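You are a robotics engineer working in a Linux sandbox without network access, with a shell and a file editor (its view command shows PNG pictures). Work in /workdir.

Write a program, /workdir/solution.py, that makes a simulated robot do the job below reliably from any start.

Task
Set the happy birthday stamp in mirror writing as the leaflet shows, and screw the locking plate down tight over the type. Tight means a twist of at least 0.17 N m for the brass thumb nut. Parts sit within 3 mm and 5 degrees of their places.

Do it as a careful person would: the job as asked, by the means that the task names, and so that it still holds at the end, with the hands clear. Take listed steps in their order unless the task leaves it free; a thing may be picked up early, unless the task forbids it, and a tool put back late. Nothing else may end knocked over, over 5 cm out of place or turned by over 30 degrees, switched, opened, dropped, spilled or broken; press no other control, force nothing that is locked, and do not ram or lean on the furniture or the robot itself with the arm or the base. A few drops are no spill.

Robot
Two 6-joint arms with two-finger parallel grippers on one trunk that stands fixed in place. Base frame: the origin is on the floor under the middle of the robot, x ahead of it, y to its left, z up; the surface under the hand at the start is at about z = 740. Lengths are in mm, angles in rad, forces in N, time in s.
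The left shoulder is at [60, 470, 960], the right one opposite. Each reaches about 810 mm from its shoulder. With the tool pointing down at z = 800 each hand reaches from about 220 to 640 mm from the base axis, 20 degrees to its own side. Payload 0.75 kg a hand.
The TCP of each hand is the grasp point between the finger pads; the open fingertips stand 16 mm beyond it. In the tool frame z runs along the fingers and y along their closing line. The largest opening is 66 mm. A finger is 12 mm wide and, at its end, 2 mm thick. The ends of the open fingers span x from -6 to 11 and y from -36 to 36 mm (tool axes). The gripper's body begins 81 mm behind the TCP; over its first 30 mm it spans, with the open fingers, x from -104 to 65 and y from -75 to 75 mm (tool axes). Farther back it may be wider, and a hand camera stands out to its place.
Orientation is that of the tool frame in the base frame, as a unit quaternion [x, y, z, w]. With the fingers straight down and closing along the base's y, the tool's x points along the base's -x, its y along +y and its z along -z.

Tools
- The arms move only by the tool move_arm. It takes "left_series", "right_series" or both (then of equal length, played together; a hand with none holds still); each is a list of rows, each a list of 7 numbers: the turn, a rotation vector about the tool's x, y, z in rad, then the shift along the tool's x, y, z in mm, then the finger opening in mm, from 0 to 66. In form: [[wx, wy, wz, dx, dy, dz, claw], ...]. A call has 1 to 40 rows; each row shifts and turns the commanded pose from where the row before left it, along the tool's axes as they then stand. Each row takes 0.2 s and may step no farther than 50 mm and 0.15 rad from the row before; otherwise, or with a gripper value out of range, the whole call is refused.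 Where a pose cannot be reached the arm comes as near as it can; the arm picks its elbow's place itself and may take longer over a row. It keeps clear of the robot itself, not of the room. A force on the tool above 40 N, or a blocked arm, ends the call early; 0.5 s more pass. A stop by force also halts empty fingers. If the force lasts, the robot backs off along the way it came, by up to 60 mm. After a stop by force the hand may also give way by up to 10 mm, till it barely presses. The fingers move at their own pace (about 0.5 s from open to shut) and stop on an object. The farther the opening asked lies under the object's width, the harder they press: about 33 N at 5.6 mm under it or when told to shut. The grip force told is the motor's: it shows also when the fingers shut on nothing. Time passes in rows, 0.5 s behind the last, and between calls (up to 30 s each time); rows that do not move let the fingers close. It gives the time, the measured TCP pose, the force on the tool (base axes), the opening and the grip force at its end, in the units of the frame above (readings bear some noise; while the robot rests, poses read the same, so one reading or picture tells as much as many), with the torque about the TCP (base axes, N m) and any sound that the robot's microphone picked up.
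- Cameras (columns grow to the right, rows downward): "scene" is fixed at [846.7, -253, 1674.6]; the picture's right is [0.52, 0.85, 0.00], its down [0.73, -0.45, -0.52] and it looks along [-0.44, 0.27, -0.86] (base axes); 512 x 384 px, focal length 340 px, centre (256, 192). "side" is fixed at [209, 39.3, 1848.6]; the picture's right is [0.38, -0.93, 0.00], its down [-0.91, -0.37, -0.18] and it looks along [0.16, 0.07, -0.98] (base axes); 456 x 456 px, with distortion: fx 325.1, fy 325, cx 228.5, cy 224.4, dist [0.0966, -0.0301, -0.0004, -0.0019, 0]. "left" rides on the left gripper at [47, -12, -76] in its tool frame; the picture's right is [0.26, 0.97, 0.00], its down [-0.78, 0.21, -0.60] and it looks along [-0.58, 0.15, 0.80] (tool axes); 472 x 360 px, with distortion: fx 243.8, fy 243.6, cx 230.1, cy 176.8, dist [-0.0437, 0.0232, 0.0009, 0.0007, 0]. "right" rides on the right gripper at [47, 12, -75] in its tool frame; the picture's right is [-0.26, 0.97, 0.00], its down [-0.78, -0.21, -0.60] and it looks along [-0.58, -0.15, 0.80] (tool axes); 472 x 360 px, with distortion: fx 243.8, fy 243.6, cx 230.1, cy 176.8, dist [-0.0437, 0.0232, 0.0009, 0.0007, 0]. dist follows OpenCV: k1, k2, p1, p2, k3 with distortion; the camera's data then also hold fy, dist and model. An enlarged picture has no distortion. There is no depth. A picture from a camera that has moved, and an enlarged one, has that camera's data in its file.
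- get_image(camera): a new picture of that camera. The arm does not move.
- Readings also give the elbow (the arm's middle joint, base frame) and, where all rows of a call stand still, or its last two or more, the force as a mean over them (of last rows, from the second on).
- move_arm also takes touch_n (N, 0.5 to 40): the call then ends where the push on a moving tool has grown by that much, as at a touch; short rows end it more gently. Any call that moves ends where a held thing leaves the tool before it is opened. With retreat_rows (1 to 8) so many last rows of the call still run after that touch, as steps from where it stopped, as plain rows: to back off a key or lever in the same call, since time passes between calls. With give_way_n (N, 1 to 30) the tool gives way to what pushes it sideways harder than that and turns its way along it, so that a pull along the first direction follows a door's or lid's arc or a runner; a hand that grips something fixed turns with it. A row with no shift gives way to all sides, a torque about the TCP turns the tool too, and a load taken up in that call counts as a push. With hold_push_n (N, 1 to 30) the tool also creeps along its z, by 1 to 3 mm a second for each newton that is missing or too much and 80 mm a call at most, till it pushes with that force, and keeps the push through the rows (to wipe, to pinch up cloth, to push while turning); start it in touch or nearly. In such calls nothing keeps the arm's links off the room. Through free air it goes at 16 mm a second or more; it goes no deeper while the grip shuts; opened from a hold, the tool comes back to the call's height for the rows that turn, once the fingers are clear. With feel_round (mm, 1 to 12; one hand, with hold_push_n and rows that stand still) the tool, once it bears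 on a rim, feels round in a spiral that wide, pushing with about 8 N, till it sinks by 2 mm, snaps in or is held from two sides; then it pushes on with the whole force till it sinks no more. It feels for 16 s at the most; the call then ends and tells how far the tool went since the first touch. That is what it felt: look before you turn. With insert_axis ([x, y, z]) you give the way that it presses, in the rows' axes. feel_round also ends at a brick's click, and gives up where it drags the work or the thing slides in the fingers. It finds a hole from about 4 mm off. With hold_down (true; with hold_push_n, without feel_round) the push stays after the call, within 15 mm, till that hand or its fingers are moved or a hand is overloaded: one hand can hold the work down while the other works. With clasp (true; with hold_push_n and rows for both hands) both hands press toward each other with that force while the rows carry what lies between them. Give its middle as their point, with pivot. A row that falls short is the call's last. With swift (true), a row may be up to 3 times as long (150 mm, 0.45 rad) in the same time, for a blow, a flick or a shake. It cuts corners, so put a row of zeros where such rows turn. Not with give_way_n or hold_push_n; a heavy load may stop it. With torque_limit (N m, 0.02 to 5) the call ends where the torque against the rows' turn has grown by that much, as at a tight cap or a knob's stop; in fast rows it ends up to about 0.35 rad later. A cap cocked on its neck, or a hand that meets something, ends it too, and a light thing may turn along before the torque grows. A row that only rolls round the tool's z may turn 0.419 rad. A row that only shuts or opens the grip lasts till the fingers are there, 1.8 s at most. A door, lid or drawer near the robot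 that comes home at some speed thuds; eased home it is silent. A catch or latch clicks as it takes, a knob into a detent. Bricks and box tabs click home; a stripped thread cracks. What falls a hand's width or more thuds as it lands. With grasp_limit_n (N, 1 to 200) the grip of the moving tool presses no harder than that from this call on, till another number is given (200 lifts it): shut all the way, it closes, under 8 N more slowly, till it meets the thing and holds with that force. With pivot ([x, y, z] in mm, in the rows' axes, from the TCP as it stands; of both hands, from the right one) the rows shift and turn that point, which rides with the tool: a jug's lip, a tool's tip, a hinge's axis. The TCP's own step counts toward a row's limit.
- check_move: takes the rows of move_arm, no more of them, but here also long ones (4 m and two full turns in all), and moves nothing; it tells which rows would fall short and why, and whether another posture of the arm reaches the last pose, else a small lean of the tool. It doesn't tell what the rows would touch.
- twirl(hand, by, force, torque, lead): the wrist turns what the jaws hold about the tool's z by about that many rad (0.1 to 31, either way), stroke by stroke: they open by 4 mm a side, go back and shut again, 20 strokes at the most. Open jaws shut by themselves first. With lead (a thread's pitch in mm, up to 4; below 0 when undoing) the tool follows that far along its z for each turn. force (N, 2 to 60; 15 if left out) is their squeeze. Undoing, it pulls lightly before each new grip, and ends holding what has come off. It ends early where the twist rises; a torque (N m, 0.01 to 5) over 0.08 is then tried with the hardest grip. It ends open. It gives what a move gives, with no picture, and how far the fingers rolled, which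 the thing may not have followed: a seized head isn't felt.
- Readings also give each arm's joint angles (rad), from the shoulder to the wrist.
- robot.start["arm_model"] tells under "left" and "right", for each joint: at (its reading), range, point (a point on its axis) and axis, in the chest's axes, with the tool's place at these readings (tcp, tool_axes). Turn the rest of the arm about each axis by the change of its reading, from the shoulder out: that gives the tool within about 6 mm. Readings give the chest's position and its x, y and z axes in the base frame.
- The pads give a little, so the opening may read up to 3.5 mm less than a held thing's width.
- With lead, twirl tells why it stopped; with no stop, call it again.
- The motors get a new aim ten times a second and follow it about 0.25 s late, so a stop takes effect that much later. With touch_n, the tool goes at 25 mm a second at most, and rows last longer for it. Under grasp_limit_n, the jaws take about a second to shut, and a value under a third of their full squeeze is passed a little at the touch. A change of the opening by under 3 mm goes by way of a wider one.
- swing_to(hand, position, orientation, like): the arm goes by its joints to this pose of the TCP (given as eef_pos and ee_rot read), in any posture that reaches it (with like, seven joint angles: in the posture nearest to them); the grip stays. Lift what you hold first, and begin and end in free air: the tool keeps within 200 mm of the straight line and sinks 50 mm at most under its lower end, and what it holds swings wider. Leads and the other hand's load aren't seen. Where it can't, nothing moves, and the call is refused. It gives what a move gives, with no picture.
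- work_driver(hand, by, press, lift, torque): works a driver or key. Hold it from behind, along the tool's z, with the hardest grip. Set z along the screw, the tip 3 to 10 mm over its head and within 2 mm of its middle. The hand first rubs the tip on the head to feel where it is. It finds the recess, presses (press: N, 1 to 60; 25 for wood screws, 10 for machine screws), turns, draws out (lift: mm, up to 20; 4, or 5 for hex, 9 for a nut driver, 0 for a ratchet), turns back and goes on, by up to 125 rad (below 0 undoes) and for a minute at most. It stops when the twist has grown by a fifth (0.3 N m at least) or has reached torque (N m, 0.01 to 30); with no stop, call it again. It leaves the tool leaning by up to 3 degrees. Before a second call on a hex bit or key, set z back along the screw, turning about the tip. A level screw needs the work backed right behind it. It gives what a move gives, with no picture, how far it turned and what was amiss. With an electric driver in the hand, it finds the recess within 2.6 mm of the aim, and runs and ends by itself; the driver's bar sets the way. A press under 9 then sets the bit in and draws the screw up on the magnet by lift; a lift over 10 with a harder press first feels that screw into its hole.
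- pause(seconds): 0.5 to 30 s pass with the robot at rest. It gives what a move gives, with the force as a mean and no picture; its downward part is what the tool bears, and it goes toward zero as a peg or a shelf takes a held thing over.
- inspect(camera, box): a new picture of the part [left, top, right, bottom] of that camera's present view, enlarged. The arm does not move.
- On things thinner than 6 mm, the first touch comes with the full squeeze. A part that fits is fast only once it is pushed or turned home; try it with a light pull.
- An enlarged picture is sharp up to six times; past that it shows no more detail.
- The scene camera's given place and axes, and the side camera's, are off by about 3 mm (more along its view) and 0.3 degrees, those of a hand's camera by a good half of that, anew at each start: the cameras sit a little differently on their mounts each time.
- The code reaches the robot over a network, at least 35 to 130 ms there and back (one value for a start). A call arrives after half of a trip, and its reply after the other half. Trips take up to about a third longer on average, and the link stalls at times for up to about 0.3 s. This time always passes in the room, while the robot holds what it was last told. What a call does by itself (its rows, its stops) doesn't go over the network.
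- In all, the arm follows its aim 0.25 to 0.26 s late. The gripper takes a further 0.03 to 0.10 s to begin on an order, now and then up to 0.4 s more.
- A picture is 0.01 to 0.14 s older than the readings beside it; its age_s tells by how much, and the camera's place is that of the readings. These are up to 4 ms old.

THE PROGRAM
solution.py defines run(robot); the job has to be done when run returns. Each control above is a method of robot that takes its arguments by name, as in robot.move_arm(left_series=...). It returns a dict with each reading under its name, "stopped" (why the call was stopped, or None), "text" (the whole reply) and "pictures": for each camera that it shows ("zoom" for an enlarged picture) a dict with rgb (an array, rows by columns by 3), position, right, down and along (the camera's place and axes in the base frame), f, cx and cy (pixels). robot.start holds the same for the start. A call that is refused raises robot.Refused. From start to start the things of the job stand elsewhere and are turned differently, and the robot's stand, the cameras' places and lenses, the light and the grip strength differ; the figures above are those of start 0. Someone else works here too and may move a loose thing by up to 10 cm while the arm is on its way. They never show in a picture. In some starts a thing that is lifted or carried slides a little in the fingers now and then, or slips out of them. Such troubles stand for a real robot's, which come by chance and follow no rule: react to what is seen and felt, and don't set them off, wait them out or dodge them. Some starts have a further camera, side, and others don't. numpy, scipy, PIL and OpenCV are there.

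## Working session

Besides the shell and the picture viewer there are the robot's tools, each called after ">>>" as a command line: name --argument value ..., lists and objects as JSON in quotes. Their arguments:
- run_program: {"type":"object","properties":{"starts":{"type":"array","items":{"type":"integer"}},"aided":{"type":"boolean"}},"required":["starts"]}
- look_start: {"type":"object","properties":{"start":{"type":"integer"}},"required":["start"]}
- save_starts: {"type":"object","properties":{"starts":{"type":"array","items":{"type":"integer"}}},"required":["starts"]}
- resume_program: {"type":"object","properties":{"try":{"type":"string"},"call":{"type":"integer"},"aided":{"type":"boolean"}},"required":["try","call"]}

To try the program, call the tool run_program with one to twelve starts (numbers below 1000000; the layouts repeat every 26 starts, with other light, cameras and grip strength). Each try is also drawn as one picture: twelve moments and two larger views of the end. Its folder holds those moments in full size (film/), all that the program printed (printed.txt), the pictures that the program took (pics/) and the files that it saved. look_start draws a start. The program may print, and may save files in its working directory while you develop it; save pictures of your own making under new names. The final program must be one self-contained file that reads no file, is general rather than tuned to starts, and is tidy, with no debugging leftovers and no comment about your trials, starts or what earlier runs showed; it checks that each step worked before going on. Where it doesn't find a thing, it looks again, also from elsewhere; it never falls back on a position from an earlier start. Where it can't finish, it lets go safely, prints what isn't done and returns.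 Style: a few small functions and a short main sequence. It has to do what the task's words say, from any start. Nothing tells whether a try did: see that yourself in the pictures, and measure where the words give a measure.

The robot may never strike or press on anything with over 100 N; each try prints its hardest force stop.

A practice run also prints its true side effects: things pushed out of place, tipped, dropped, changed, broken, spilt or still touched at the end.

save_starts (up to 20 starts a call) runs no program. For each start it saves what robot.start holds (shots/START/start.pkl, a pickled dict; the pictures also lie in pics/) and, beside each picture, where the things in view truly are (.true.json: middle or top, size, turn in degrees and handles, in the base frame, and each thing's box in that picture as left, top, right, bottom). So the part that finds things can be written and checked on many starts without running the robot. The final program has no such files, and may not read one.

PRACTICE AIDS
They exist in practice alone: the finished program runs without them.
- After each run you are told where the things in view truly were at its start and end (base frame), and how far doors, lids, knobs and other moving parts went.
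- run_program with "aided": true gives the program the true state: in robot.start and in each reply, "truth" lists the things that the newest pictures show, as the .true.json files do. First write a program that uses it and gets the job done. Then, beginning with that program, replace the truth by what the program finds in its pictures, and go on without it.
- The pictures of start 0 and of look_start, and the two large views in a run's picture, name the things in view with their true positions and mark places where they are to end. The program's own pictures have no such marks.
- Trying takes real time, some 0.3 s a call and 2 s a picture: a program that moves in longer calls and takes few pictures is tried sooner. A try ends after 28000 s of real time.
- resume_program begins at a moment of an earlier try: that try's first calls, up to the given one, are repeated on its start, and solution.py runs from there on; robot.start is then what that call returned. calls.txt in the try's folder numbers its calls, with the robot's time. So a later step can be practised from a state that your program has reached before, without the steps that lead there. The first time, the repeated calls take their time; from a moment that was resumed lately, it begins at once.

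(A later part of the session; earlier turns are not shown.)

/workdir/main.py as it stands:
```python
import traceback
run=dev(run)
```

View /workdir/runs/047_start230/film.png

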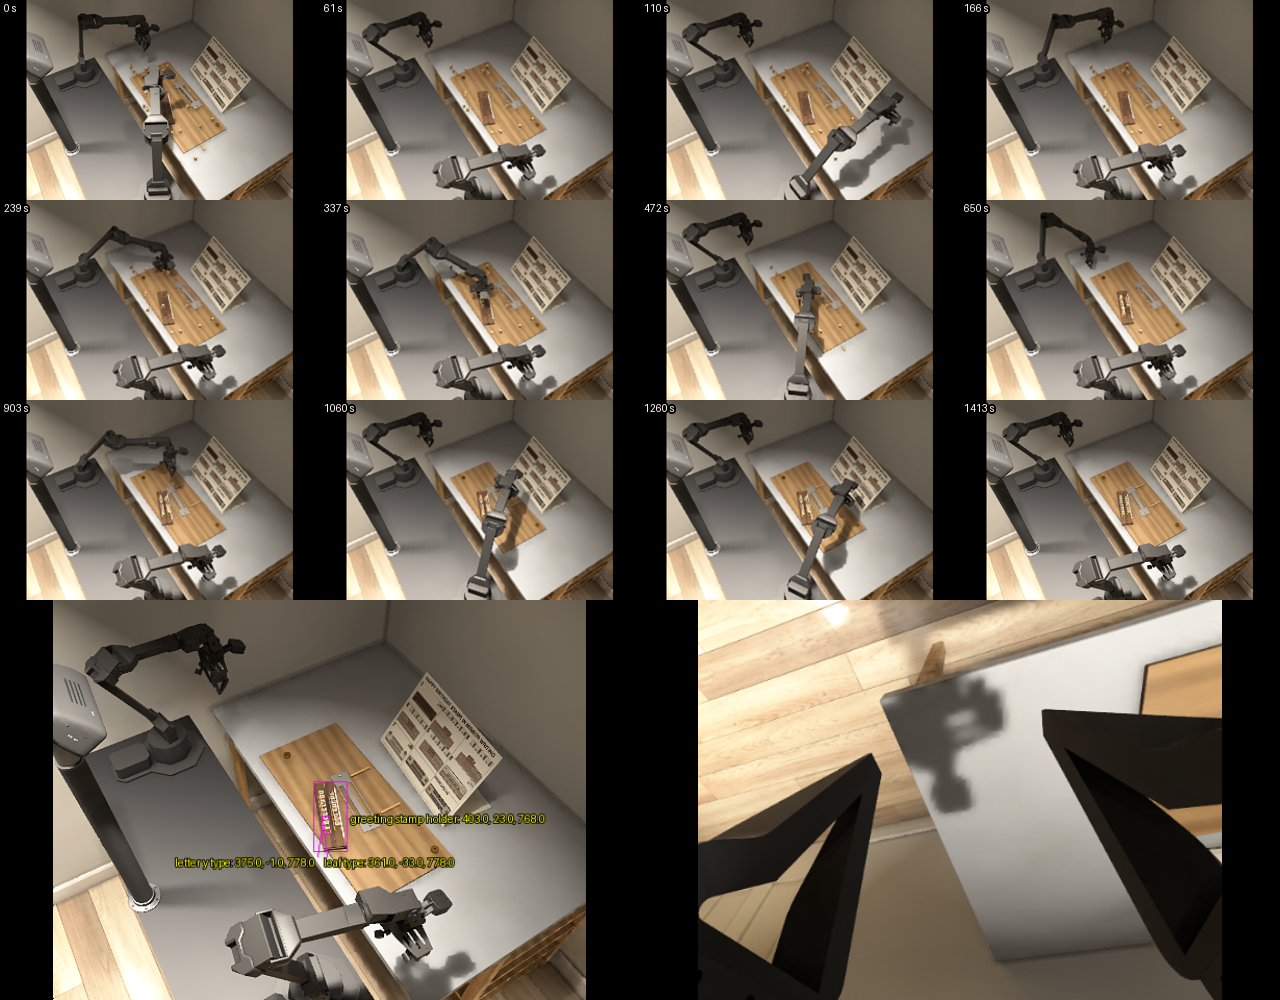

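```bash
cd /workdir && ls src && wc -l src/* && cat mk.sh && cat final.py && grep -n "^def \|^class \|^    def " solution.py
```

```text
a_geom.py
b_vision.py
c_things.py
d_arm.py
e_calib.py
f_find.py
g_world.py
h_plan.py
i_skills.py
j_main.py
    59 src/a_geom.py
   267 src/b_vision.py
    64 src/c_things.py
   209 src/d_arm.py
    99 src/e_calib.py
    89 src/f_find.py
   271 src/g_world.py
   162 src/h_plan.py
   452 src/i_skills.py
   293 src/j_main.py
  1965 total
#!/bin/sh
# mk.sh [run call]: dev build, optionally resuming from a checkpoint
cd /workdir; cat src/*.py dbg.py main.py > solution.py
if [ -n "$1" ]; then python -c "
import pickle,glob;P=pickle.load(open(glob.glob('runs/$1*')[0]+'/points.pkl','rb'));print('RESUME=(%r,%d)'%(P[$2],$2))" >> solution.py; else echo "RESUME=None" >> solution.py; fi
python -c "import solution"
import glob,re,ast,collections
HEAD='''"""Sets the happy birthday stamp and screws its locking plate down.

Both arms are calibrated on the holder. The types are found and read with the hands' cameras and steered into their
pockets, the plate is laid over them, and the two thumb nuts are run down and tightened. `work` is the main sequence.
"""
'''
text=''.join(open(f).read().rstrip('\n')+'\n' for f in sorted(glob.glob('src/*.py')))
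text=HEAD+''.join(l for l in text.splitlines(True) if not re.match(r'\s*(say\(|note\(|checkpoint\(|probe\(|STATE\[)',l))
open('solution.py','w').write(text)
t=ast.parse(text)
loads=collections.Counter([n.id for n in ast.walk(t) if isinstance(n,ast.Name) and isinstance(n.ctx,ast.Load)]+[n.attr for n in ast.walk(t) if isinstance(n,ast.Attribute) and isinstance(n.ctx,ast.Load)])
for n in ast.walk(t):
    if isinstance(n,(ast.FunctionDef,ast.ClassDef)) and not loads[n.name] and n.name not in('run','__init__'): print('unused def',n.name)
    if isinstance(n,ast.Attribute) and isinstance(n.ctx,ast.Store) and not loads[n.attr]: print('unused attr',n.attr)
    if isinstance(n,ast.FunctionDef):
        L={m.id for m in ast.walk(n) if isinstance(m,ast.Name) and isinstance(m.ctx,ast.Load)}
        S={m.id for m in ast.walk(n) if isinstance(m,ast.Name) and isinstance(m.ctx,ast.Store)}|{a.arg for a in n.args.args}
        if S-L-{'_'}: print('unused local',n.name,S-L-{'_'})
for n in t.body:
    if isinstance(n,ast.Assign):
        for m in ast.walk(n.targets[0]):
            if isinstance(m,ast.Name) and not loads[m.id]: print('unused const',m.id)
print(len(text.splitlines()),'lines; longest',max(map(len,text.splitlines())))
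19:class GaveUp(Exception):
25:def rot(vector):
29:def frame(turn=np.eye(3), place=(0, 0, 0)):
35:def shift(*place):
39:def spin(vector):
43:def inv(pose):
47:def apply(pose, points):
51:def twist(step):
55:def untwist(pose):
63:def heading(pose):
75:def camera_pose(picture):
81:def zoom_box(picture, pose, point, zoom):
89:def sample(image, pixels, how=cv2.INTER_LINEAR):
95:class View:
98:    def __init__(self, picture, pose):
109:    def pixels(self, local):
112:    def project(self, points):
115:    def on_level(self, pixel, height):
119:    def clear(self, pixels):
122:    def hide(self, points, hidden=True):
125:    def cover(self, shape, pose, margin):
131:    def from_above(self, middle, half, scale):
142:    def spots(self, scale):
152:    def field(self, blur, border):
168:class Shape:
174:    def __init__(self, lines, boxes, step, signed=(), is_round=False):
187:    def seen(self, view, pose):
206:def corners_of(box):
210:def box_lines(box):
215:def loop(corners):
219:def rectangle(x0, x1, y0, y1, z):
223:def circle(radius, z, x=0, n=16):
227:def nearest_edges(view, pixels, along, reach, signed):
245:def measure(shape, view, pose, reach):
257:def fit(shape, view, pose, spread=(20, 20, 20, 0.2, 0.2, 0.2), reaches=(6, 4, 3, 2, 2), axes=np.eye(3)):
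272:def support(shape, view, pose):
284:def evidence(shape, view, pose):
290:def layers(along):
294:def glide(shape, view, poses, length, width, step, keep):
310:def search(shape, view, poses, reach, blur, keep):
330:def best(results):
380:def stamp_with(parts):
408:def quaternion(pose):
413:class Arm:
416:    def __init__(self, robot, name):
428:    def read(self, reply):
434:    def chain(self, joints):
444:    def solutions(self, poses):
457:    def solve(self, pose, margin=1):
461:    def drag(self, joints):
466:    def gains(self):
469:    def play(self, aims, claw=None, **options):
485:    def follow(self, path, claw=None, pace=40):
512:    def straight(self, start, end):
519:    def line(self, pose, claw=None, pace=15):
522:    def rates(self, point):
527:    def trim(self, point, step, turn=0.0, sink=0.0):
534:    def nudge(self, change, rows=1):
541:    def relax(self, ease):
546:    def wiggle_down(self, point, miss, turn, depth, radius, sway):
557:    def rolled(self):
560:    def roll(self, angle, step, claw, **options):
566:    def resync(self):
574:    def grip(self, claw):
577:    def look(self, point, zoom):
586:    def vantage(self, point, distance, yaw=0.0, slant=0):
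596:    def home(self):
599:    def go_home(self):
607:def fixed_views(robot, point, width):
618:def anywhere(shape, view, middle, yaws, reach, base=np.eye(4)):
630:def seek(arms, views, name, shape, middle, *where):
644:def level(pose, height):
648:def holder_near(view, guess, rough):
659:def adjust(arms, sightings, guess):
663:    def unpack(x):
670:    def misfit(x):
679:def calibrate(arms, guess):
703:def turns(tilts, span, step):
714:def sharpened(image):
718:def glyph_image(name):
727:def read_glyph(view, pose, names=STROKES):
742:def leans(pose):
746:def likeness(shape, view, pose):
754:def identify(view, pixel, ground):
768:def cross_check(shape, pose, view, witness, ground):
792:class Thing:
793:    def __init__(self, shape, pose, name=None):
796:    def middle(self):
799:    def corners(self):
803:class Relief:
806:    def __init__(self, solids):
813:    def depth(self, points, margin):
819:class Bench:
822:    def __init__(self, robot):
829:    def place(self, parts):
832:    def count(self):
836:    def covered(self):
839:    def is_empty(self, pocket):
842:    def ground(self, point):
847:    def relief(self, without=None):
855:    def park(self, but=None):
861:    def travel(self, arm, pose, claw=None):
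866:    def fly(self, arm, pose, claw=None):
882:    def look_at(self, arm, point, zoom):
888:    def update(self, thing, view, score, pose):
903:    def is_solid(self, view, shape, pose):
918:    def enter(self, view, pixel, witness=None):
948:    def enter_askew(self, views):
965:    def observe(self, view):
977:    def view_from_above(self, point, distance, zoom, yaw=0.0, slant=0, aside=0):
986:    def visit(self, point, yaw=0.0):
991:    def examine(self, points, yaw=0.0):
1006:    def comb(self, pose, height):
1012:    def clear_doubts(self, yaw=0.0):
1020:    def look_round(self, done):
1034:    def locate(self, shape, guess, name):
1046:    def tiles(self):
1061:def opening(width, play):
1065:def hand_points(widths, play):
1073:class Grasps:
1076:    def __init__(self, entries):
1082:def leaning(closing, degrees):
1086:def tip_depth(reach, degrees):
1110:def backed(tool):
1115:def strain(bench, relief, tools, widths, play):
1131:def rate(bench, relief, shape, pose, play, slack=0):
1141:def standing(shape, turn, point):
1146:def free_spots(bench, relief):
1160:def plan(bench, thing, goals):
1174:    def cheapest(costs, stops):
1177:    def waypoints():
1199:def resting_place(bench, wanted):
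1215:def refit(shape, view, pose, reach, spread):
1222:def settle(arm, pose, claw=None):
1236:def check_load(bench, view, loose=False):
1248:    def rated(score, seen):
1252:    def merit(found):
1268:def look_again(bench, arm, thing, pose):
1286:def free_neighbour(bench, thing):
1297:def pick(bench, thing, goals, may_clear=True):
1342:def let_go(arm, play):
1348:def put_down(bench, pose):
1369:def track_holder(bench, view, point, anew=False, turn=1.5):
1379:    def moved(pose):
1389:def relocate(bench):
1393:def view_holder(bench, x, slant=0):
1408:def sight(bench, goal, zoom, anew=False):
1420:def over(bench, goal, height, aside=0):
1425:def arrive(bench, goal, height, zoom, aside=0):
1437:def press_in(bench, goal, offset, entry, depth, radius, sway=0.0):
1444:def insert(bench, goal):
1469:def line_up(bench, goal, height):
1486:def lay_plate(bench, goal):
1517:def start_nut(bench, goal):
1542:def see_nut(bench, arm, x, height):
1554:def centre_on_nut(bench, arm, x, height):
1576:def run_down(bench, arm, x, height):
1593:def grip_stud(bench, arm, x, upright):
1616:def regrip(bench, arm, x, start):
1628:def tighten(bench, arm, x, starts):
1648:def get_bearings(bench):
1669:def survey(bench):
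1677:def find(bench, name, goal):
1679:    def candidates():
1686:    def complete():
1701:def fetch(bench, name, goals):
1714:def set_aside(bench):
1723:def sits(bench, view, part):
1733:def is_seated(bench, arm, part):
1743:def mount(bench, name, goals, lower, seat):
1759:def turned(pose, count):
1763:def proofread(bench):
1778:def set_types(bench):
1794:def studs(bench):
1799:def draw_near(bench):
1820:def nut_height(bench, x):
1829:def screw_on(bench, x):
1855:def cover(bench):
1866:def lock(bench):
1880:def withdraw(bench):
1893:def work(bench):
1909:def left_to_do(bench):
1915:def run(robot):
```

```bash
cd /workdir && tail -n 130 runs/047_start230/calls.txt | tr '\n' ';'; ls runs/047_start230/pics | grep png | tail -n 50 | tr '\n' ' '
```

```text
470 930.9 s move_arm;471 931.0 s inspect;472 938.1 s move_arm;473 938.1 s inspect;474 944.9 s move_arm;475 944.9 s inspect;476 954.1 s move_arm;477 958.5 s move_arm;478 958.6 s inspect;479 964.1 s move_arm;480 966.3 s move_arm;481 966.3 s inspect;482 978.4 s move_arm;483 978.5 s inspect;484 985.0 s move_arm;485 985.1 s inspect;486 996.8 s move_arm;487 996.9 s inspect;488 1006.2 s move_arm;489 1006.3 s inspect;490 1013.0 s move_arm;491 1013.7 s swing_to;492 1015.1 s move_arm;493 1015.2 s inspect;494 1023.6 s move_arm;495 1023.7 s inspect;496 1030.3 s move_arm;497 1030.4 s inspect;498 1044.7 s move_arm;499 1044.7 s inspect;500 1059.5 s move_arm;501 1059.6 s inspect;502 1088.0 s move_arm;503 1088.1 s inspect;504 1100.8 s move_arm;505 1100.9 s inspect;506 1105.1 s move_arm;507 1107.2 s move_arm;508 1107.2 s inspect;509 1119.2 s move_arm;510 1119.2 s inspect;511 1123.3 s move_arm;512 1123.3 s inspect;513 1132.8 s move_arm;514 1132.9 s inspect;515 1139.8 s move_arm;516 1139.8 s inspect;517 1144.0 s move_arm;518 1144.1 s inspect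;519 1153.4 s move_arm;520 1153.5 s inspect;521 1158.0 s move_arm;522 1158.1 s inspect;523 1168.2 s move_arm;524 1168.3 s inspect;525 1175.1 s move_arm;526 1175.2 s inspect;527 1197.2 s move_arm;528 1197.2 s inspect;529 1212.0 s move_arm;530 1212.1 s inspect;531 1216.5 s move_arm;532 1216.5 s inspect;533 1218.3 s move_arm;534 1218.4 s inspect;535 1223.4 s move_arm;536 1223.4 s inspect;537 1225.2 s move_arm;538 1225.3 s inspect;539 1232.6 s move_arm;540 1232.7 s inspect;541 1234.5 s move_arm;542 1234.5 s inspect;543 1238.8 s move_arm;544 1242.8 s move_arm;545 1242.8 s inspect;546 1244.6 s move_arm;547 1244.8 s inspect;548 1250.0 s move_arm;549 1250.8 s swing_to;550 1252.1 s move_arm;551 1252.2 s inspect;552 1254.0 s move_arm;553 1254.0 s inspect;554 1258.5 s move_arm;555 1258.6 s inspect;556 1260.4 s move_arm;557 1260.4 s inspect;558 1265.4 s move_arm;559 1265.5 s inspect;560 1271.5 s move_arm;561 1275.7 s move_arm;562 1275.8 s inspect;563 1280.2 s move_arm;564 1280.3 s inspect;565 1288.1 s move_arm;566 1288.1 s inspect;567 1295.2 s move_arm;568 1295.2 s inspect;569 1302.1 s move_arm;570 1302.2 s inspect;571 1309.7 s move_arm;572 1309.7 s inspect;573 1317.2 s move_arm;574 1317.3 s inspect;575 1325.0 s move_arm;576 1325.0 s inspect;577 1331.3 s move_arm;578 1331.4 s inspect;579 1339.0 s move_arm;580 1339.0 s inspect;581 1345.7 s move_arm;582 1345.8 s inspect;583 1353.3 s move_arm;584 1353.4 s inspect;585 1359.9 s move_arm;586 1359.9 s inspect;587 1365.9 s move_arm;588 1365.9 s inspect;589 1371.8 s move_arm;590 1371.9 s inspect;591 1379.2 s move_arm;592 1379.3 s inspect;593 1387.3 s move_arm;594 1387.4 s inspect;595 1395.9 s move_arm;596 1395.9 s inspect;597 1403.3 s move_arm;598 1403.3 s inspect;599 1413.4 s move_arm;545_zoom.png 547_zoom.png 549_zoom.png 552_zoom.png 554_zoom.png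 556_zoom.png 559_zoom.png 562_zoom.png 564_zoom.png 566_zoom.png 568_zoom.png 570_zoom.png 572_zoom.png 574_zoom.png 576_zoom.png 578_zoom.png 581_zoom.png 583_zoom.png 585_zoom.png 587_zoom.png 589_zoom.png 591_zoom.png 593_zoom.png 595_zoom.png 598_zoom.png 600_zoom.png 604_zoom.png 606_zoom.png 608_zoom.png 611_zoom.png 613_zoom.png 616_zoom.png 618_zoom.png 620_zoom.png 622_zoom.png 624_zoom.png 626_zoom.png 628_zoom.png 630_zoom.png 633_zoom.png 635_zoom.png 637_zoom.png 639_zoom.png 641_zoom.png 643_zoom.png 645_zoom.png 647_zoom.png 649_zoom.png 651_zoom.png 654_zoom.png 
```

```bash
cd /workdir && cat src/c_things.py src/g_world.py
```

```text
# ---------------------------------------------------------------- the things

TABLE, BOARD = 740, 749
FLOOR, RIM, PLATE_SEAT, NUT_SEAT, STUD_TOP, TYPE_TOP = 12, 17, 19, 23, 38, 45.5        # heights in the holder
TWISTS, LEVER = (0.19, 0.22), 0.009        # N m that a tight nut has to withstand; within these, so many for each N of grip
STROKE = 1.3                               # rad that it is turned at a time
LEAFLET_STEPS = [["leaf", "flower", "H", "A", "P"], ["P", "Y", "flower", "leaf"], ["B", "I", "R", "T"], ["H", "D", "A", "Y"]]
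POCKETS = [((n - 1) * 8.4 - i * 16.8, y) for n, y in ((9, 16.8), (8, -16.8)) for i in range(n)]
STUDS = (112, -112)
STROKES = {
    "P": [[(4, -5), (4, 5), (-1.5, 5), (-3.5, 3.7), (-3.5, 0.7), (-1.5, -0.5), (4, -0.5)]],
    "Y": [[(-4, 5), (0, -0.2), (4, 5)], [(0, -0.2), (0, -5)]],
    "B": [[(-1.5, 0.3), (-4, -1.3), (-4, -3.4), (-2, -5), (4, -5), (4, 5), (-1.5, 5), (-3.2, 3.6), (-3.2, 1.5), (-1.5, 0.3),
           (4, 0.3)]],
    "I": [[(-2.6, 5), (2.6, 5)], [(0, 5), (0, -5)], [(-2.6, -5), (2.6, -5)]],
    "H": [[(-4, -5), (-4, 5)], [(4, -5), (4, 5)], [(-4, 0), (4, 0)]],
    "A": [[(-4.1, -5), (0, 5), (4.1, -5)], [(-2.7, -2), (2.7, -2)]],
    "R": [[(4, -5), (4, 5), (-1.5, 5), (-3.5, 3.7), (-3.5, 0.8), (-1.5, -0.4), (4, -0.4)], [(-0.3, -0.5), (-4, -5)]],
    "T": [[(-4, 5), (4, 5)], [(0, 5), (0, -5)]],
    "D": [[(4, -5), (4, 5), (-0.5, 5), (-4, 2.3), (-4, -2.3), (-0.5, -5), (4, -5)]],
    "leaf": [[(x * (1 - y * y / 25), y) for y in range(-5, 6)] for x in (-2.6, -1.2, 1.2, 2.6)],
    "flower": [[(x, y)] + [(x + u, y + v) for u, v, _ in circle(1, 0)] for x, y, _ in circle(3.5, 0, n=12)[1::2] + [(0, 0, 0)]]}
INKS = {"flower": (0.5, -1, 0.4), "leaf": (-1, 0.7, -0.1)}        # how their colours stand out, in log RGB
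SYMMETRIC = ("H", "I", "leaf", "flower")

TYPE_BOXES = np.array([[(-6.9, -10.85, 0), (6.9, 10.85, 5.9)], [(-6.9, -7.4, 5.9), (6.9, 7.4, 29.6)],
                       [(-6.1, -6.6, 29.6), (6.1, 6.6, 31.6)]])
TYPE_LINES = box_lines(TYPE_BOXES[1]) + rectangle(-6.1, 6.1, -6.6, 6.6, 31.6)
TYPE = Shape(box_lines(TYPE_BOXES[0]) + TYPE_LINES, TYPE_BOXES, 1.5)
ASKEW = [spin(Z * turn) @ shift(x, y, FLOOR + z) @ spin(rad(tilt)) for turn in (0, np.pi)        # in a pocket: fallen over, or caught on the rim
         for x, y, z, tilt in ((6.2, 0, 7, -62 * Y), (0, 0, 2.4, 20 * Y), (0, 0.8, 2.6, 14 * X))]
NUT_PARTS = [(6.8, 0, 4), (12, 4, 14)]        # hub and disc: radius, bottom, top
NUT = Shape([line for radius, z in [(3.9, 0), (6.8, 0), (12, 4), (12, 14), (3.9, 14)] for line in loop(circle(radius, z, n=int(3.4 * radius)))]
            + [line for radius, low, high in NUT_PARTS for line in zip(circle(radius, low, n=24), circle(radius, high, n=24))],
            [[(-x, -y, low), (x, y, high)] for radius, low, high in NUT_PARTS for x, y, _ in circle(radius, 0, n=24)[1:6]], 2.5, is_round=True)
PLATE_TOP = (rectangle(-126, 126, -29, 29, 4) + rectangle(-76, 76, -29, 29, 4)[1::2]
             + [((-76, y, 4), (76, y, 4)) for y in (-24.9, -8.7, 8.7, 24.9)])
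PLATE_BOXES = np.array([[(-126, -29, 0), (-76.2, 29, 4)], [(76.2, -29, 0), (126, 29, 4)], [(-126, -8.7, 0), (126, 8.7, 4)],
                        [(-126, 24.9, 0), (126, 29, 4)], [(-126, -29, 0), (126, -24.9, 4)]])
PLATE = Shape(PLATE_TOP + rectangle(-126, 126, -29, 29, 0) + [line for x in STUDS for line in loop(circle(3.9, 4, x, 8))],
              PLATE_BOXES, (5, 3, 3))
WORK_BOARD = Shape(rectangle(-160, 160, -340, 340, 0), [[(-160, -340, -9), (160, 340, 0)]], 8)
LEAFLET = Shape(rectangle(0, 297, -210, 210, 0) + rectangle(197, 229, 73, 194, 0) + rectangle(27, 60, -195, -73, 0)
                + rectangle(104, 140, 83, 200, 0), [[(0, -210, -3), (297, 210, 0)]], 6)


def stamp_with(parts):
    """The holder with the parts that are in it. The few edges across its length are marked more densely."""
    lines = rectangle(-127, 127, -34.6, 34.6, RIM)[1:]
    boxes = [[(-127, -34.6, 0), (127, 34.6, RIM)]] + [[(x - 3, -3, RIM), (x + 3, 3, STUD_TOP)] for x in STUDS]
    stripe, free = rectangle(-99.2, 99.2, -34, -29.8, RIM + 0.5), set(POCKETS)
    for part in parts:
        place = part.pose[:3, 3]
        boxes += list(part.shape.boxes + place)
        free = {pocket for pocket in free if norm(place[:2] - pocket) > 1}
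        lines += [line + place for line in (PLATE_TOP if part.shape is PLATE else TYPE_LINES)]
    signed = [(b, a) for y in (16.8, -16.8) for a, b in rectangle(-127, 127, y - 11.6, y + 11.6, RIM)[::2]]
    signed += [(b, a) for x, y in sorted(free) for a, b in rectangle(x - 7.65, x + 7.65, y - 11.6, y + 11.6, RIM)[1::2]]
    return Shape(lines, boxes, (7, 3, 6), signed + stripe + stripe[1::2] * 4)


HOLDER = stamp_with([])


# ---------------------------------------------------------------- what lies where

class Thing:
    def __init__(self, shape, pose, name=None):
        self.shape, self.pose, self.name, self.score, self.tries = shape, pose, name, 0, 0

    def middle(self):
        return apply(self.pose, self.shape.middle)

    def corners(self):
        return apply(self.pose, self.shape.corners)


class Relief:
    """The height of what stands on the table, on a 1 mm grid: as it is, and widened by 2, 6 and 20 mm."""

    def __init__(self, solids):
        height = np.full((1600, 1100), TABLE, "i2")
        for corners in sorted(solids, key=lambda corners: corners[:, 2].max()):
            hull = cv2.convexHull(np.round((corners[:, :2] + [0, 800]) * 8).astype("i4"))
            cv2.fillConvexPoly(height, hull, round(corners[:, 2].max()), shift=3)
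        self.maps = [cv2.dilate(height, np.ones((2 * margin + 1,) * 2)) for margin in (0, 2, 5, 20)]

    def depth(self, points, margin):
        """How deep the deepest of the points is in it."""
        column, row = np.moveaxis(np.clip(points[..., :2] + [0.5, 800.5], 0, [1099, 1599]).astype(int), -1, 0)
        return (self.maps[margin][row, column] - points[..., 2]).max(-1)


class Bench:
    """All that is known of the work: loose `things`, parts `placed` in the holder, and `doubts`, where something may lie."""

    def __init__(self, robot):
        self.robot, self.arms = robot, [Arm(robot, name) for name in ("right", "left")]
        self.arms[1].partner, self.arms[0].partner = self.arms
        self.things, self.placed, self.doubts, self.failures = [], [], [], []
        self.load, self.stamp, self.known, self.begun = None, HOLDER, 0, set()
        self.holder = self.board = self.leaflet = self.battens = self.lost = self.origin = None

    def place(self, parts):
        self.placed, self.stamp = parts, stamp_with([part for part in parts if part.shape is not NUT])

    def count(self):
        """How many of the types and nuts are accounted for."""
        return min(sum(thing.shape is not PLATE for thing in self.things + self.placed), len(POCKETS) + len(STUDS))

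    def covered(self):
        return any(part.shape is PLATE for part in self.placed)

    def is_empty(self, pocket):
        return all(part.shape is not TYPE or norm(part.pose[:2, 3] - pocket) > 1 for part in self.placed)

    def ground(self, point):
        if (abs(apply(inv(self.holder), point)[:2]) < (127, 34)).all():
            return BOARD + (NUT_SEAT if self.covered() else RIM)
        return BOARD if (abs(apply(inv(self.board), point)[:2]) < (160, 340)).all() else TABLE

    def relief(self, without=None):
        solids = [corners_of([(0, -700, 0), (190, 700, 850)]), apply(self.board, WORK_BOARD.corners)]
        solids += [apply(self.leaflet, corners_of([(x, -215, 0), (x + 9, 215, 0)])) for x in range(0, 297, 9)]
        solids += [apply(self.battens, corners_of([(x - 6, -44, -8), (x + 6, 44, 0)])) for x in (-90, 90)]
        for thing in [Thing(self.stamp, self.holder)] + [t for t in self.things if t is not without]:
            solids += list(thing.corners().reshape(-1, 8, 3))
        return Relief(solids)

    def park(self, but=None):
        for arm in self.arms:
            if arm is not but and not arm.parked:
                self.fly(arm, arm.home())
                arm.parked = True

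    def travel(self, arm, pose, claw=None):
        """Takes a hand to a pose in free air; the other arm goes home first."""
        self.park(arm)
        self.fly(arm, pose, claw)

    def fly(self, arm, pose, claw=None):
        """Moves an arm by its joints, lifted over all that is in the way."""
        relief, points, clearance = self.relief(), hand_points(np.array([22.0]), 22)[0], 18
        if self.load and self.load[0] is arm:
            shape = self.load[1].shape
            points = np.r_[points, apply(self.load[1].pose, np.r_[shape.points, shape.corners])]
            clearance = 35 if shape is PLATE else clearance
        end = arm.solutions(pose[None])[0][0]
        path = np.linspace(arm.joints, end, 2 + int(abs(end - arm.joints).max() / 0.08))
        for joints in path:
            for _ in range(4):
                hand = apply(arm.chain(joints + arm.offset)[0], points)
                lack = max(relief.depth(hand, 3) + clearance, BOARD + 45 - hand[:, 2].min())
                joints[1] -= max(lack, 0) / norm(hand[0, :2] - arm.shoulder[:2])
        arm.follow([*path, end], claw)

    def look_at(self, arm, point, zoom):
        """A hand's picture, in which the holder and what is in it block the sight."""
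        view = arm.look(point, zoom)
        view.blocks = [(self.holder, self.stamp.boxes)]
        return view

    def update(self, thing, view, score, pose):
        score += view.focal / norm(pose[:3, 3] - view.pose[:3, 3]) / 10
        if thing.shape is TYPE:
            sure, name, turned = read_glyph(view, pose)
            crosswise = abs(turned[:3, 0] @ pose[:3, 0]) < 0.5
            if sure > 0.62 and crosswise:
                turned = fit(TYPE, view, turned, (8, 8, 6, 0.04, 0.04, 0.1))[1]
            if sure > 0.62 and (not crosswise or evidence(TYPE, view, turned) >= evidence(TYPE, view, pose)):
                thing.name, thing.pose, thing.score = name, turned, score
                return
            if thing.name and pose[:3, 0] @ thing.pose[:3, 0] < 0:
                pose = pose @ spin(Z * np.pi)
        if score > thing.score:
            thing.pose, thing.score = pose, score

    def is_solid(self, view, shape, pose):
        """False for what only seems to lie on the holder: an upended or faceless type, a thing sunk in it or one that it shows through."""
        middle, (holder, boxes) = apply(pose, shape.middle), view.blocks[0]
        if self.ground(middle) <= BOARD or shape is TYPE and read_glyph(view, pose)[0] > 0.62:
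            return True
        if shape is TYPE and not -0.55 < pose[2, 2] < 0.9:
            return False
        core = apply(inv(holder) @ pose, shape.middle + np.outer((-0.25, 0, 0.25), np.ptp(shape.corners, axis=0) * Z))
        if ((boxes[:, None, 0] - 3.5 < core) & (core < boxes[:, None, 1] + 3.5)).all(-1).any():
            return False
        k, pixels, along, _ = self.stamp.seen(view, holder)
        outline = cv2.convexHull(view.project(middle + 0.75 * (apply(pose, shape.corners) - middle)).astype("f4"))
        behind = [i for i, pixel in enumerate(pixels) if cv2.pointPolygonTest(outline, tuple(pixel), False) > 0]
        return len(behind) < 3 or nearest_edges(view, pixels[behind], along[behind], 1.5, self.stamp.signed[k[behind]])[2].mean() < 0.4

    def enter(self, view, pixel, witness=None):
        """Enters the type or nut near a pixel, if there is one, and masks it. An unclear one needs a `witness` picture."""
        point = view.on_level(pixel, BOARD + 10)
        sight = view.pose[:3, 3] - point
        if apply(inv(self.board), point)[0] < -215 or sight[2] < 0.45 * norm(sight) or not view.clear(pixel[None])[0]:
            return False
        found = [(score, pose, shape) for score, pose, shape in identify(view, pixel, self.ground(point))[:6] if score > 0.25]
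        if witness:
            checks = [cross_check(shape, pose, view, witness, self.ground) for _, pose, shape in found]
            found = [(both + 0.12 * (score > 0.42 and self.ground(point) <= BOARD), pose, shape)
                     for (score, _, shape), (both, pose) in zip(found, checks) if both]
            say("  witness", *[f"{s:.2f} {'N' if h is NUT else 'T'}{np.degrees(np.arccos(p[2, 2])):.0f}" for s, p, h in found if s], point.round())
        found = [(score, pose, shape) for score, pose, shape in found if score > (0.4 if witness else 0.3) and self.is_solid(view, shape, pose)]
        if not found:
            return False
        score, pose, shape = best(found)
        middle = apply(pose, shape.middle)
        if any(norm(middle - apply(self.holder, part.middle())) < 12 for part in self.placed):
            return False
        clear = score > 0.42 and self.ground(middle) <= BOARD or shape is TYPE and read_glyph(view, pose)[0] > 0.62
        if witness or clear and not leans(pose):
            near = [t for t in self.things if t.shape is shape and norm((t.middle() - middle)[:2]) < 13]
            if not near:
                near = [Thing(shape, pose, "nut" if shape is NUT else None)]
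                self.things += near
            self.update(near[0], view, score, pose)
        else:
            self.doubts.append(middle)
        view.cover(shape, pose, 1.2)
        return True

    def enter_askew(self, views):
        """Enters and masks the types that all views show askew in their pockets."""
        def fitted(view, place):
            start = view.blocks[0][0] @ place
            score, pose = fit(TYPE, view, start, (2, 2, 2, 0.05, 0.15, 0.03), axes=start[:3, :3])
            return score * (support(TYPE, view, pose) > 0.2), pose

        for pocket in filter(self.is_empty, POCKETS):
            fits = [zip(*[fitted(view, shift(*pocket, 0) @ pose) for view in views]) for pose in ASKEW]
            score, poses = best((min(scores), poses) for scores, poses in fits)
            if score > 0.58:
                say("askew", pocket, score, deg(inv(views[0].blocks[0][0]) @ poses[0]))
                found = Thing(TYPE, poses[0])
                self.update(found, views[0], score, poses[0])
                self.things = [thing for thing in self.things if norm(thing.middle() - found.middle()) > 13] + [found]
                for view, pose in zip(views, poses):
                    view.cover(TYPE, pose, 1.2)

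    def observe(self, view):
        """Enters the types and nuts that a picture shows beside the large things."""
        scale, tried = view.focal / norm(view.on_level(view.size / 2, BOARD) - view.pose[:3, 3]), []
        for _ in range(2):
            clear = view.open.copy()
            for shape, pose in [(self.stamp, self.holder), (LEAFLET, self.leaflet @ shift(12, 0, 0)), (PLATE, self.battens)]:
                view.hide(apply(pose, shape.corners * [1.03, 1.1 if shape is not LEAFLET else 1, 1]))
            spots = [spot for spot in view.spots(min(scale, 3))[:12] if all(norm(spot - other) > 3 * scale for other in tried)]
            view.open, tried = clear, tried + spots
            if not sum(self.enter(view, spot) for spot in spots):
                break
        note("observe", view, [(t.shape, t.pose) for t in self.things])

    def view_from_above(self, point, distance, zoom, yaw=0.0, slant=0, aside=0):
        """A picture of a place by the nearer hand, or None if neither gets there."""
        for arm in sorted(self.arms, key=lambda arm: norm(arm.shoulder - point)):
            pose = arm.vantage(point - rot(Z * yaw) @ Y * aside * arm.side, distance, yaw, slant)
            if pose is not None:
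                self.travel(arm, pose, None if self.load else 10 if aside else 66)
                return self.look_at(arm, point, zoom)
        return None

    def visit(self, point, yaw=0.0):
        view = self.view_from_above(point, 300, 2.4, yaw)
        if view:
            self.observe(view)

    def examine(self, points, yaw=0.0):
        """Looks from two sides for what lies at some places near each other."""
        views = [self.view_from_above(np.mean(points, 0), 230, 2.2, yaw, 0, aside) for aside in (0, 105)]
        if all(views):
            for view in views:
                view.blocks = []
                holder = fit(self.stamp, view, self.holder, (2, 2, 1, 0.008, 0.008, 0.02), (4, 3, 2, 2))[1]
                view.blocks = [(holder, self.stamp.boxes)]
                for part in self.placed:
                    if part.shape is not PLATE:
                        view.cover(part.shape, holder @ part.pose, 0.5)
            self.enter_askew(views)
            for point in points:
                self.enter(views[0], views[0].project(point), views[1])
            note("examine", views[0], [(t.shape, t.pose) for t in self.things])
            note("examine", views[1], [(t.shape, t.pose) for t in self.things])

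    def comb(self, pose, height):
        """Looks for a part that lies on or against the holder or the plate."""
        for x in (-64, 64):
            places = itertools.product(range(x - 56, x + 57, 28), (-42, -14, 14, 42), [height])
            self.examine(apply(pose, list(places)), heading(pose) % np.pi - np.pi / 2)

    def clear_doubts(self, yaw=0.0):
        examined = []
        while self.doubts:
            point = self.doubts.pop()
            if all(norm((point - other)[:2]) > 14 for other in examined + [thing.middle() for thing in self.things]):
                examined.append(point)
                say("doubt", point.round())
                self.examine([point], yaw)

    def look_round(self, done):
        """Looks at more and more places, from where a part was last seen outward, until `done()`."""
        lost = np.r_[self.lost[:2], BOARD + 15]
        tiles = sorted(self.tiles(), key=lambda tile: norm(tile - lost))
        looks = [(self.visit, point) for point in [lost] + tiles] + [(self.visit, tile + (45, 60, 0), 1.2) for tile in tiles]
        soon = len(looks) if self.count() >= self.known else 1 if self.ground(lost) > BOARD else 6
        looks.insert(soon, (self.comb, self.holder, RIM + 5))
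        looks.insert(max(soon, 8), (self.comb, self.battens, 10))
        for k, (look, *place) in enumerate(looks):
            self.clear_doubts(1.2 * (k > len(tiles) + 3))
            if done():
                return
            say("look round", look.__name__)
            look(*place)

    def locate(self, shape, guess, name):
        """Looks from several sides for the holder or the plate, which is no longer where it was."""
        for yaw, span in ((0, 40), (1.2, 180), (-1.2, 180)):
            view = self.view_from_above(np.r_[guess[:2, 3], BOARD + 15], 320, 1.2, yaw)
            if view:
                view.blocks, heights = (view.blocks, (8, 0, PLATE_SEAT, 44)) if shape is PLATE else ([], (0,))
                yaws = np.degrees(heading(guess)) + np.arange(-span, span, 2.5)
                score, seen = best(anywhere(shape, view, np.r_[guess[:2, 3], BOARD + up], yaws, 130) for up in heights)
                note("locate", view, [(shape, seen)], score)
                say("locate", name, score, deg(seen))
                if score > 0.4:
                    return fit(shape, view, seen, (6, 6, 6, 0.05, 0.05, 0.05))[1]
        raise GaveUp(f"the {name} is not to be seen")

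    def tiles(self):
        """Places that cover the table, in an order that is quick to go through."""
        return [apply(self.board, (x, side * y, 15)) for side in (-1, 1) for i, y in enumerate((410, 245, 80))
                for x in (-145, -25, 95, 215)[::(-1) ** i]]
```

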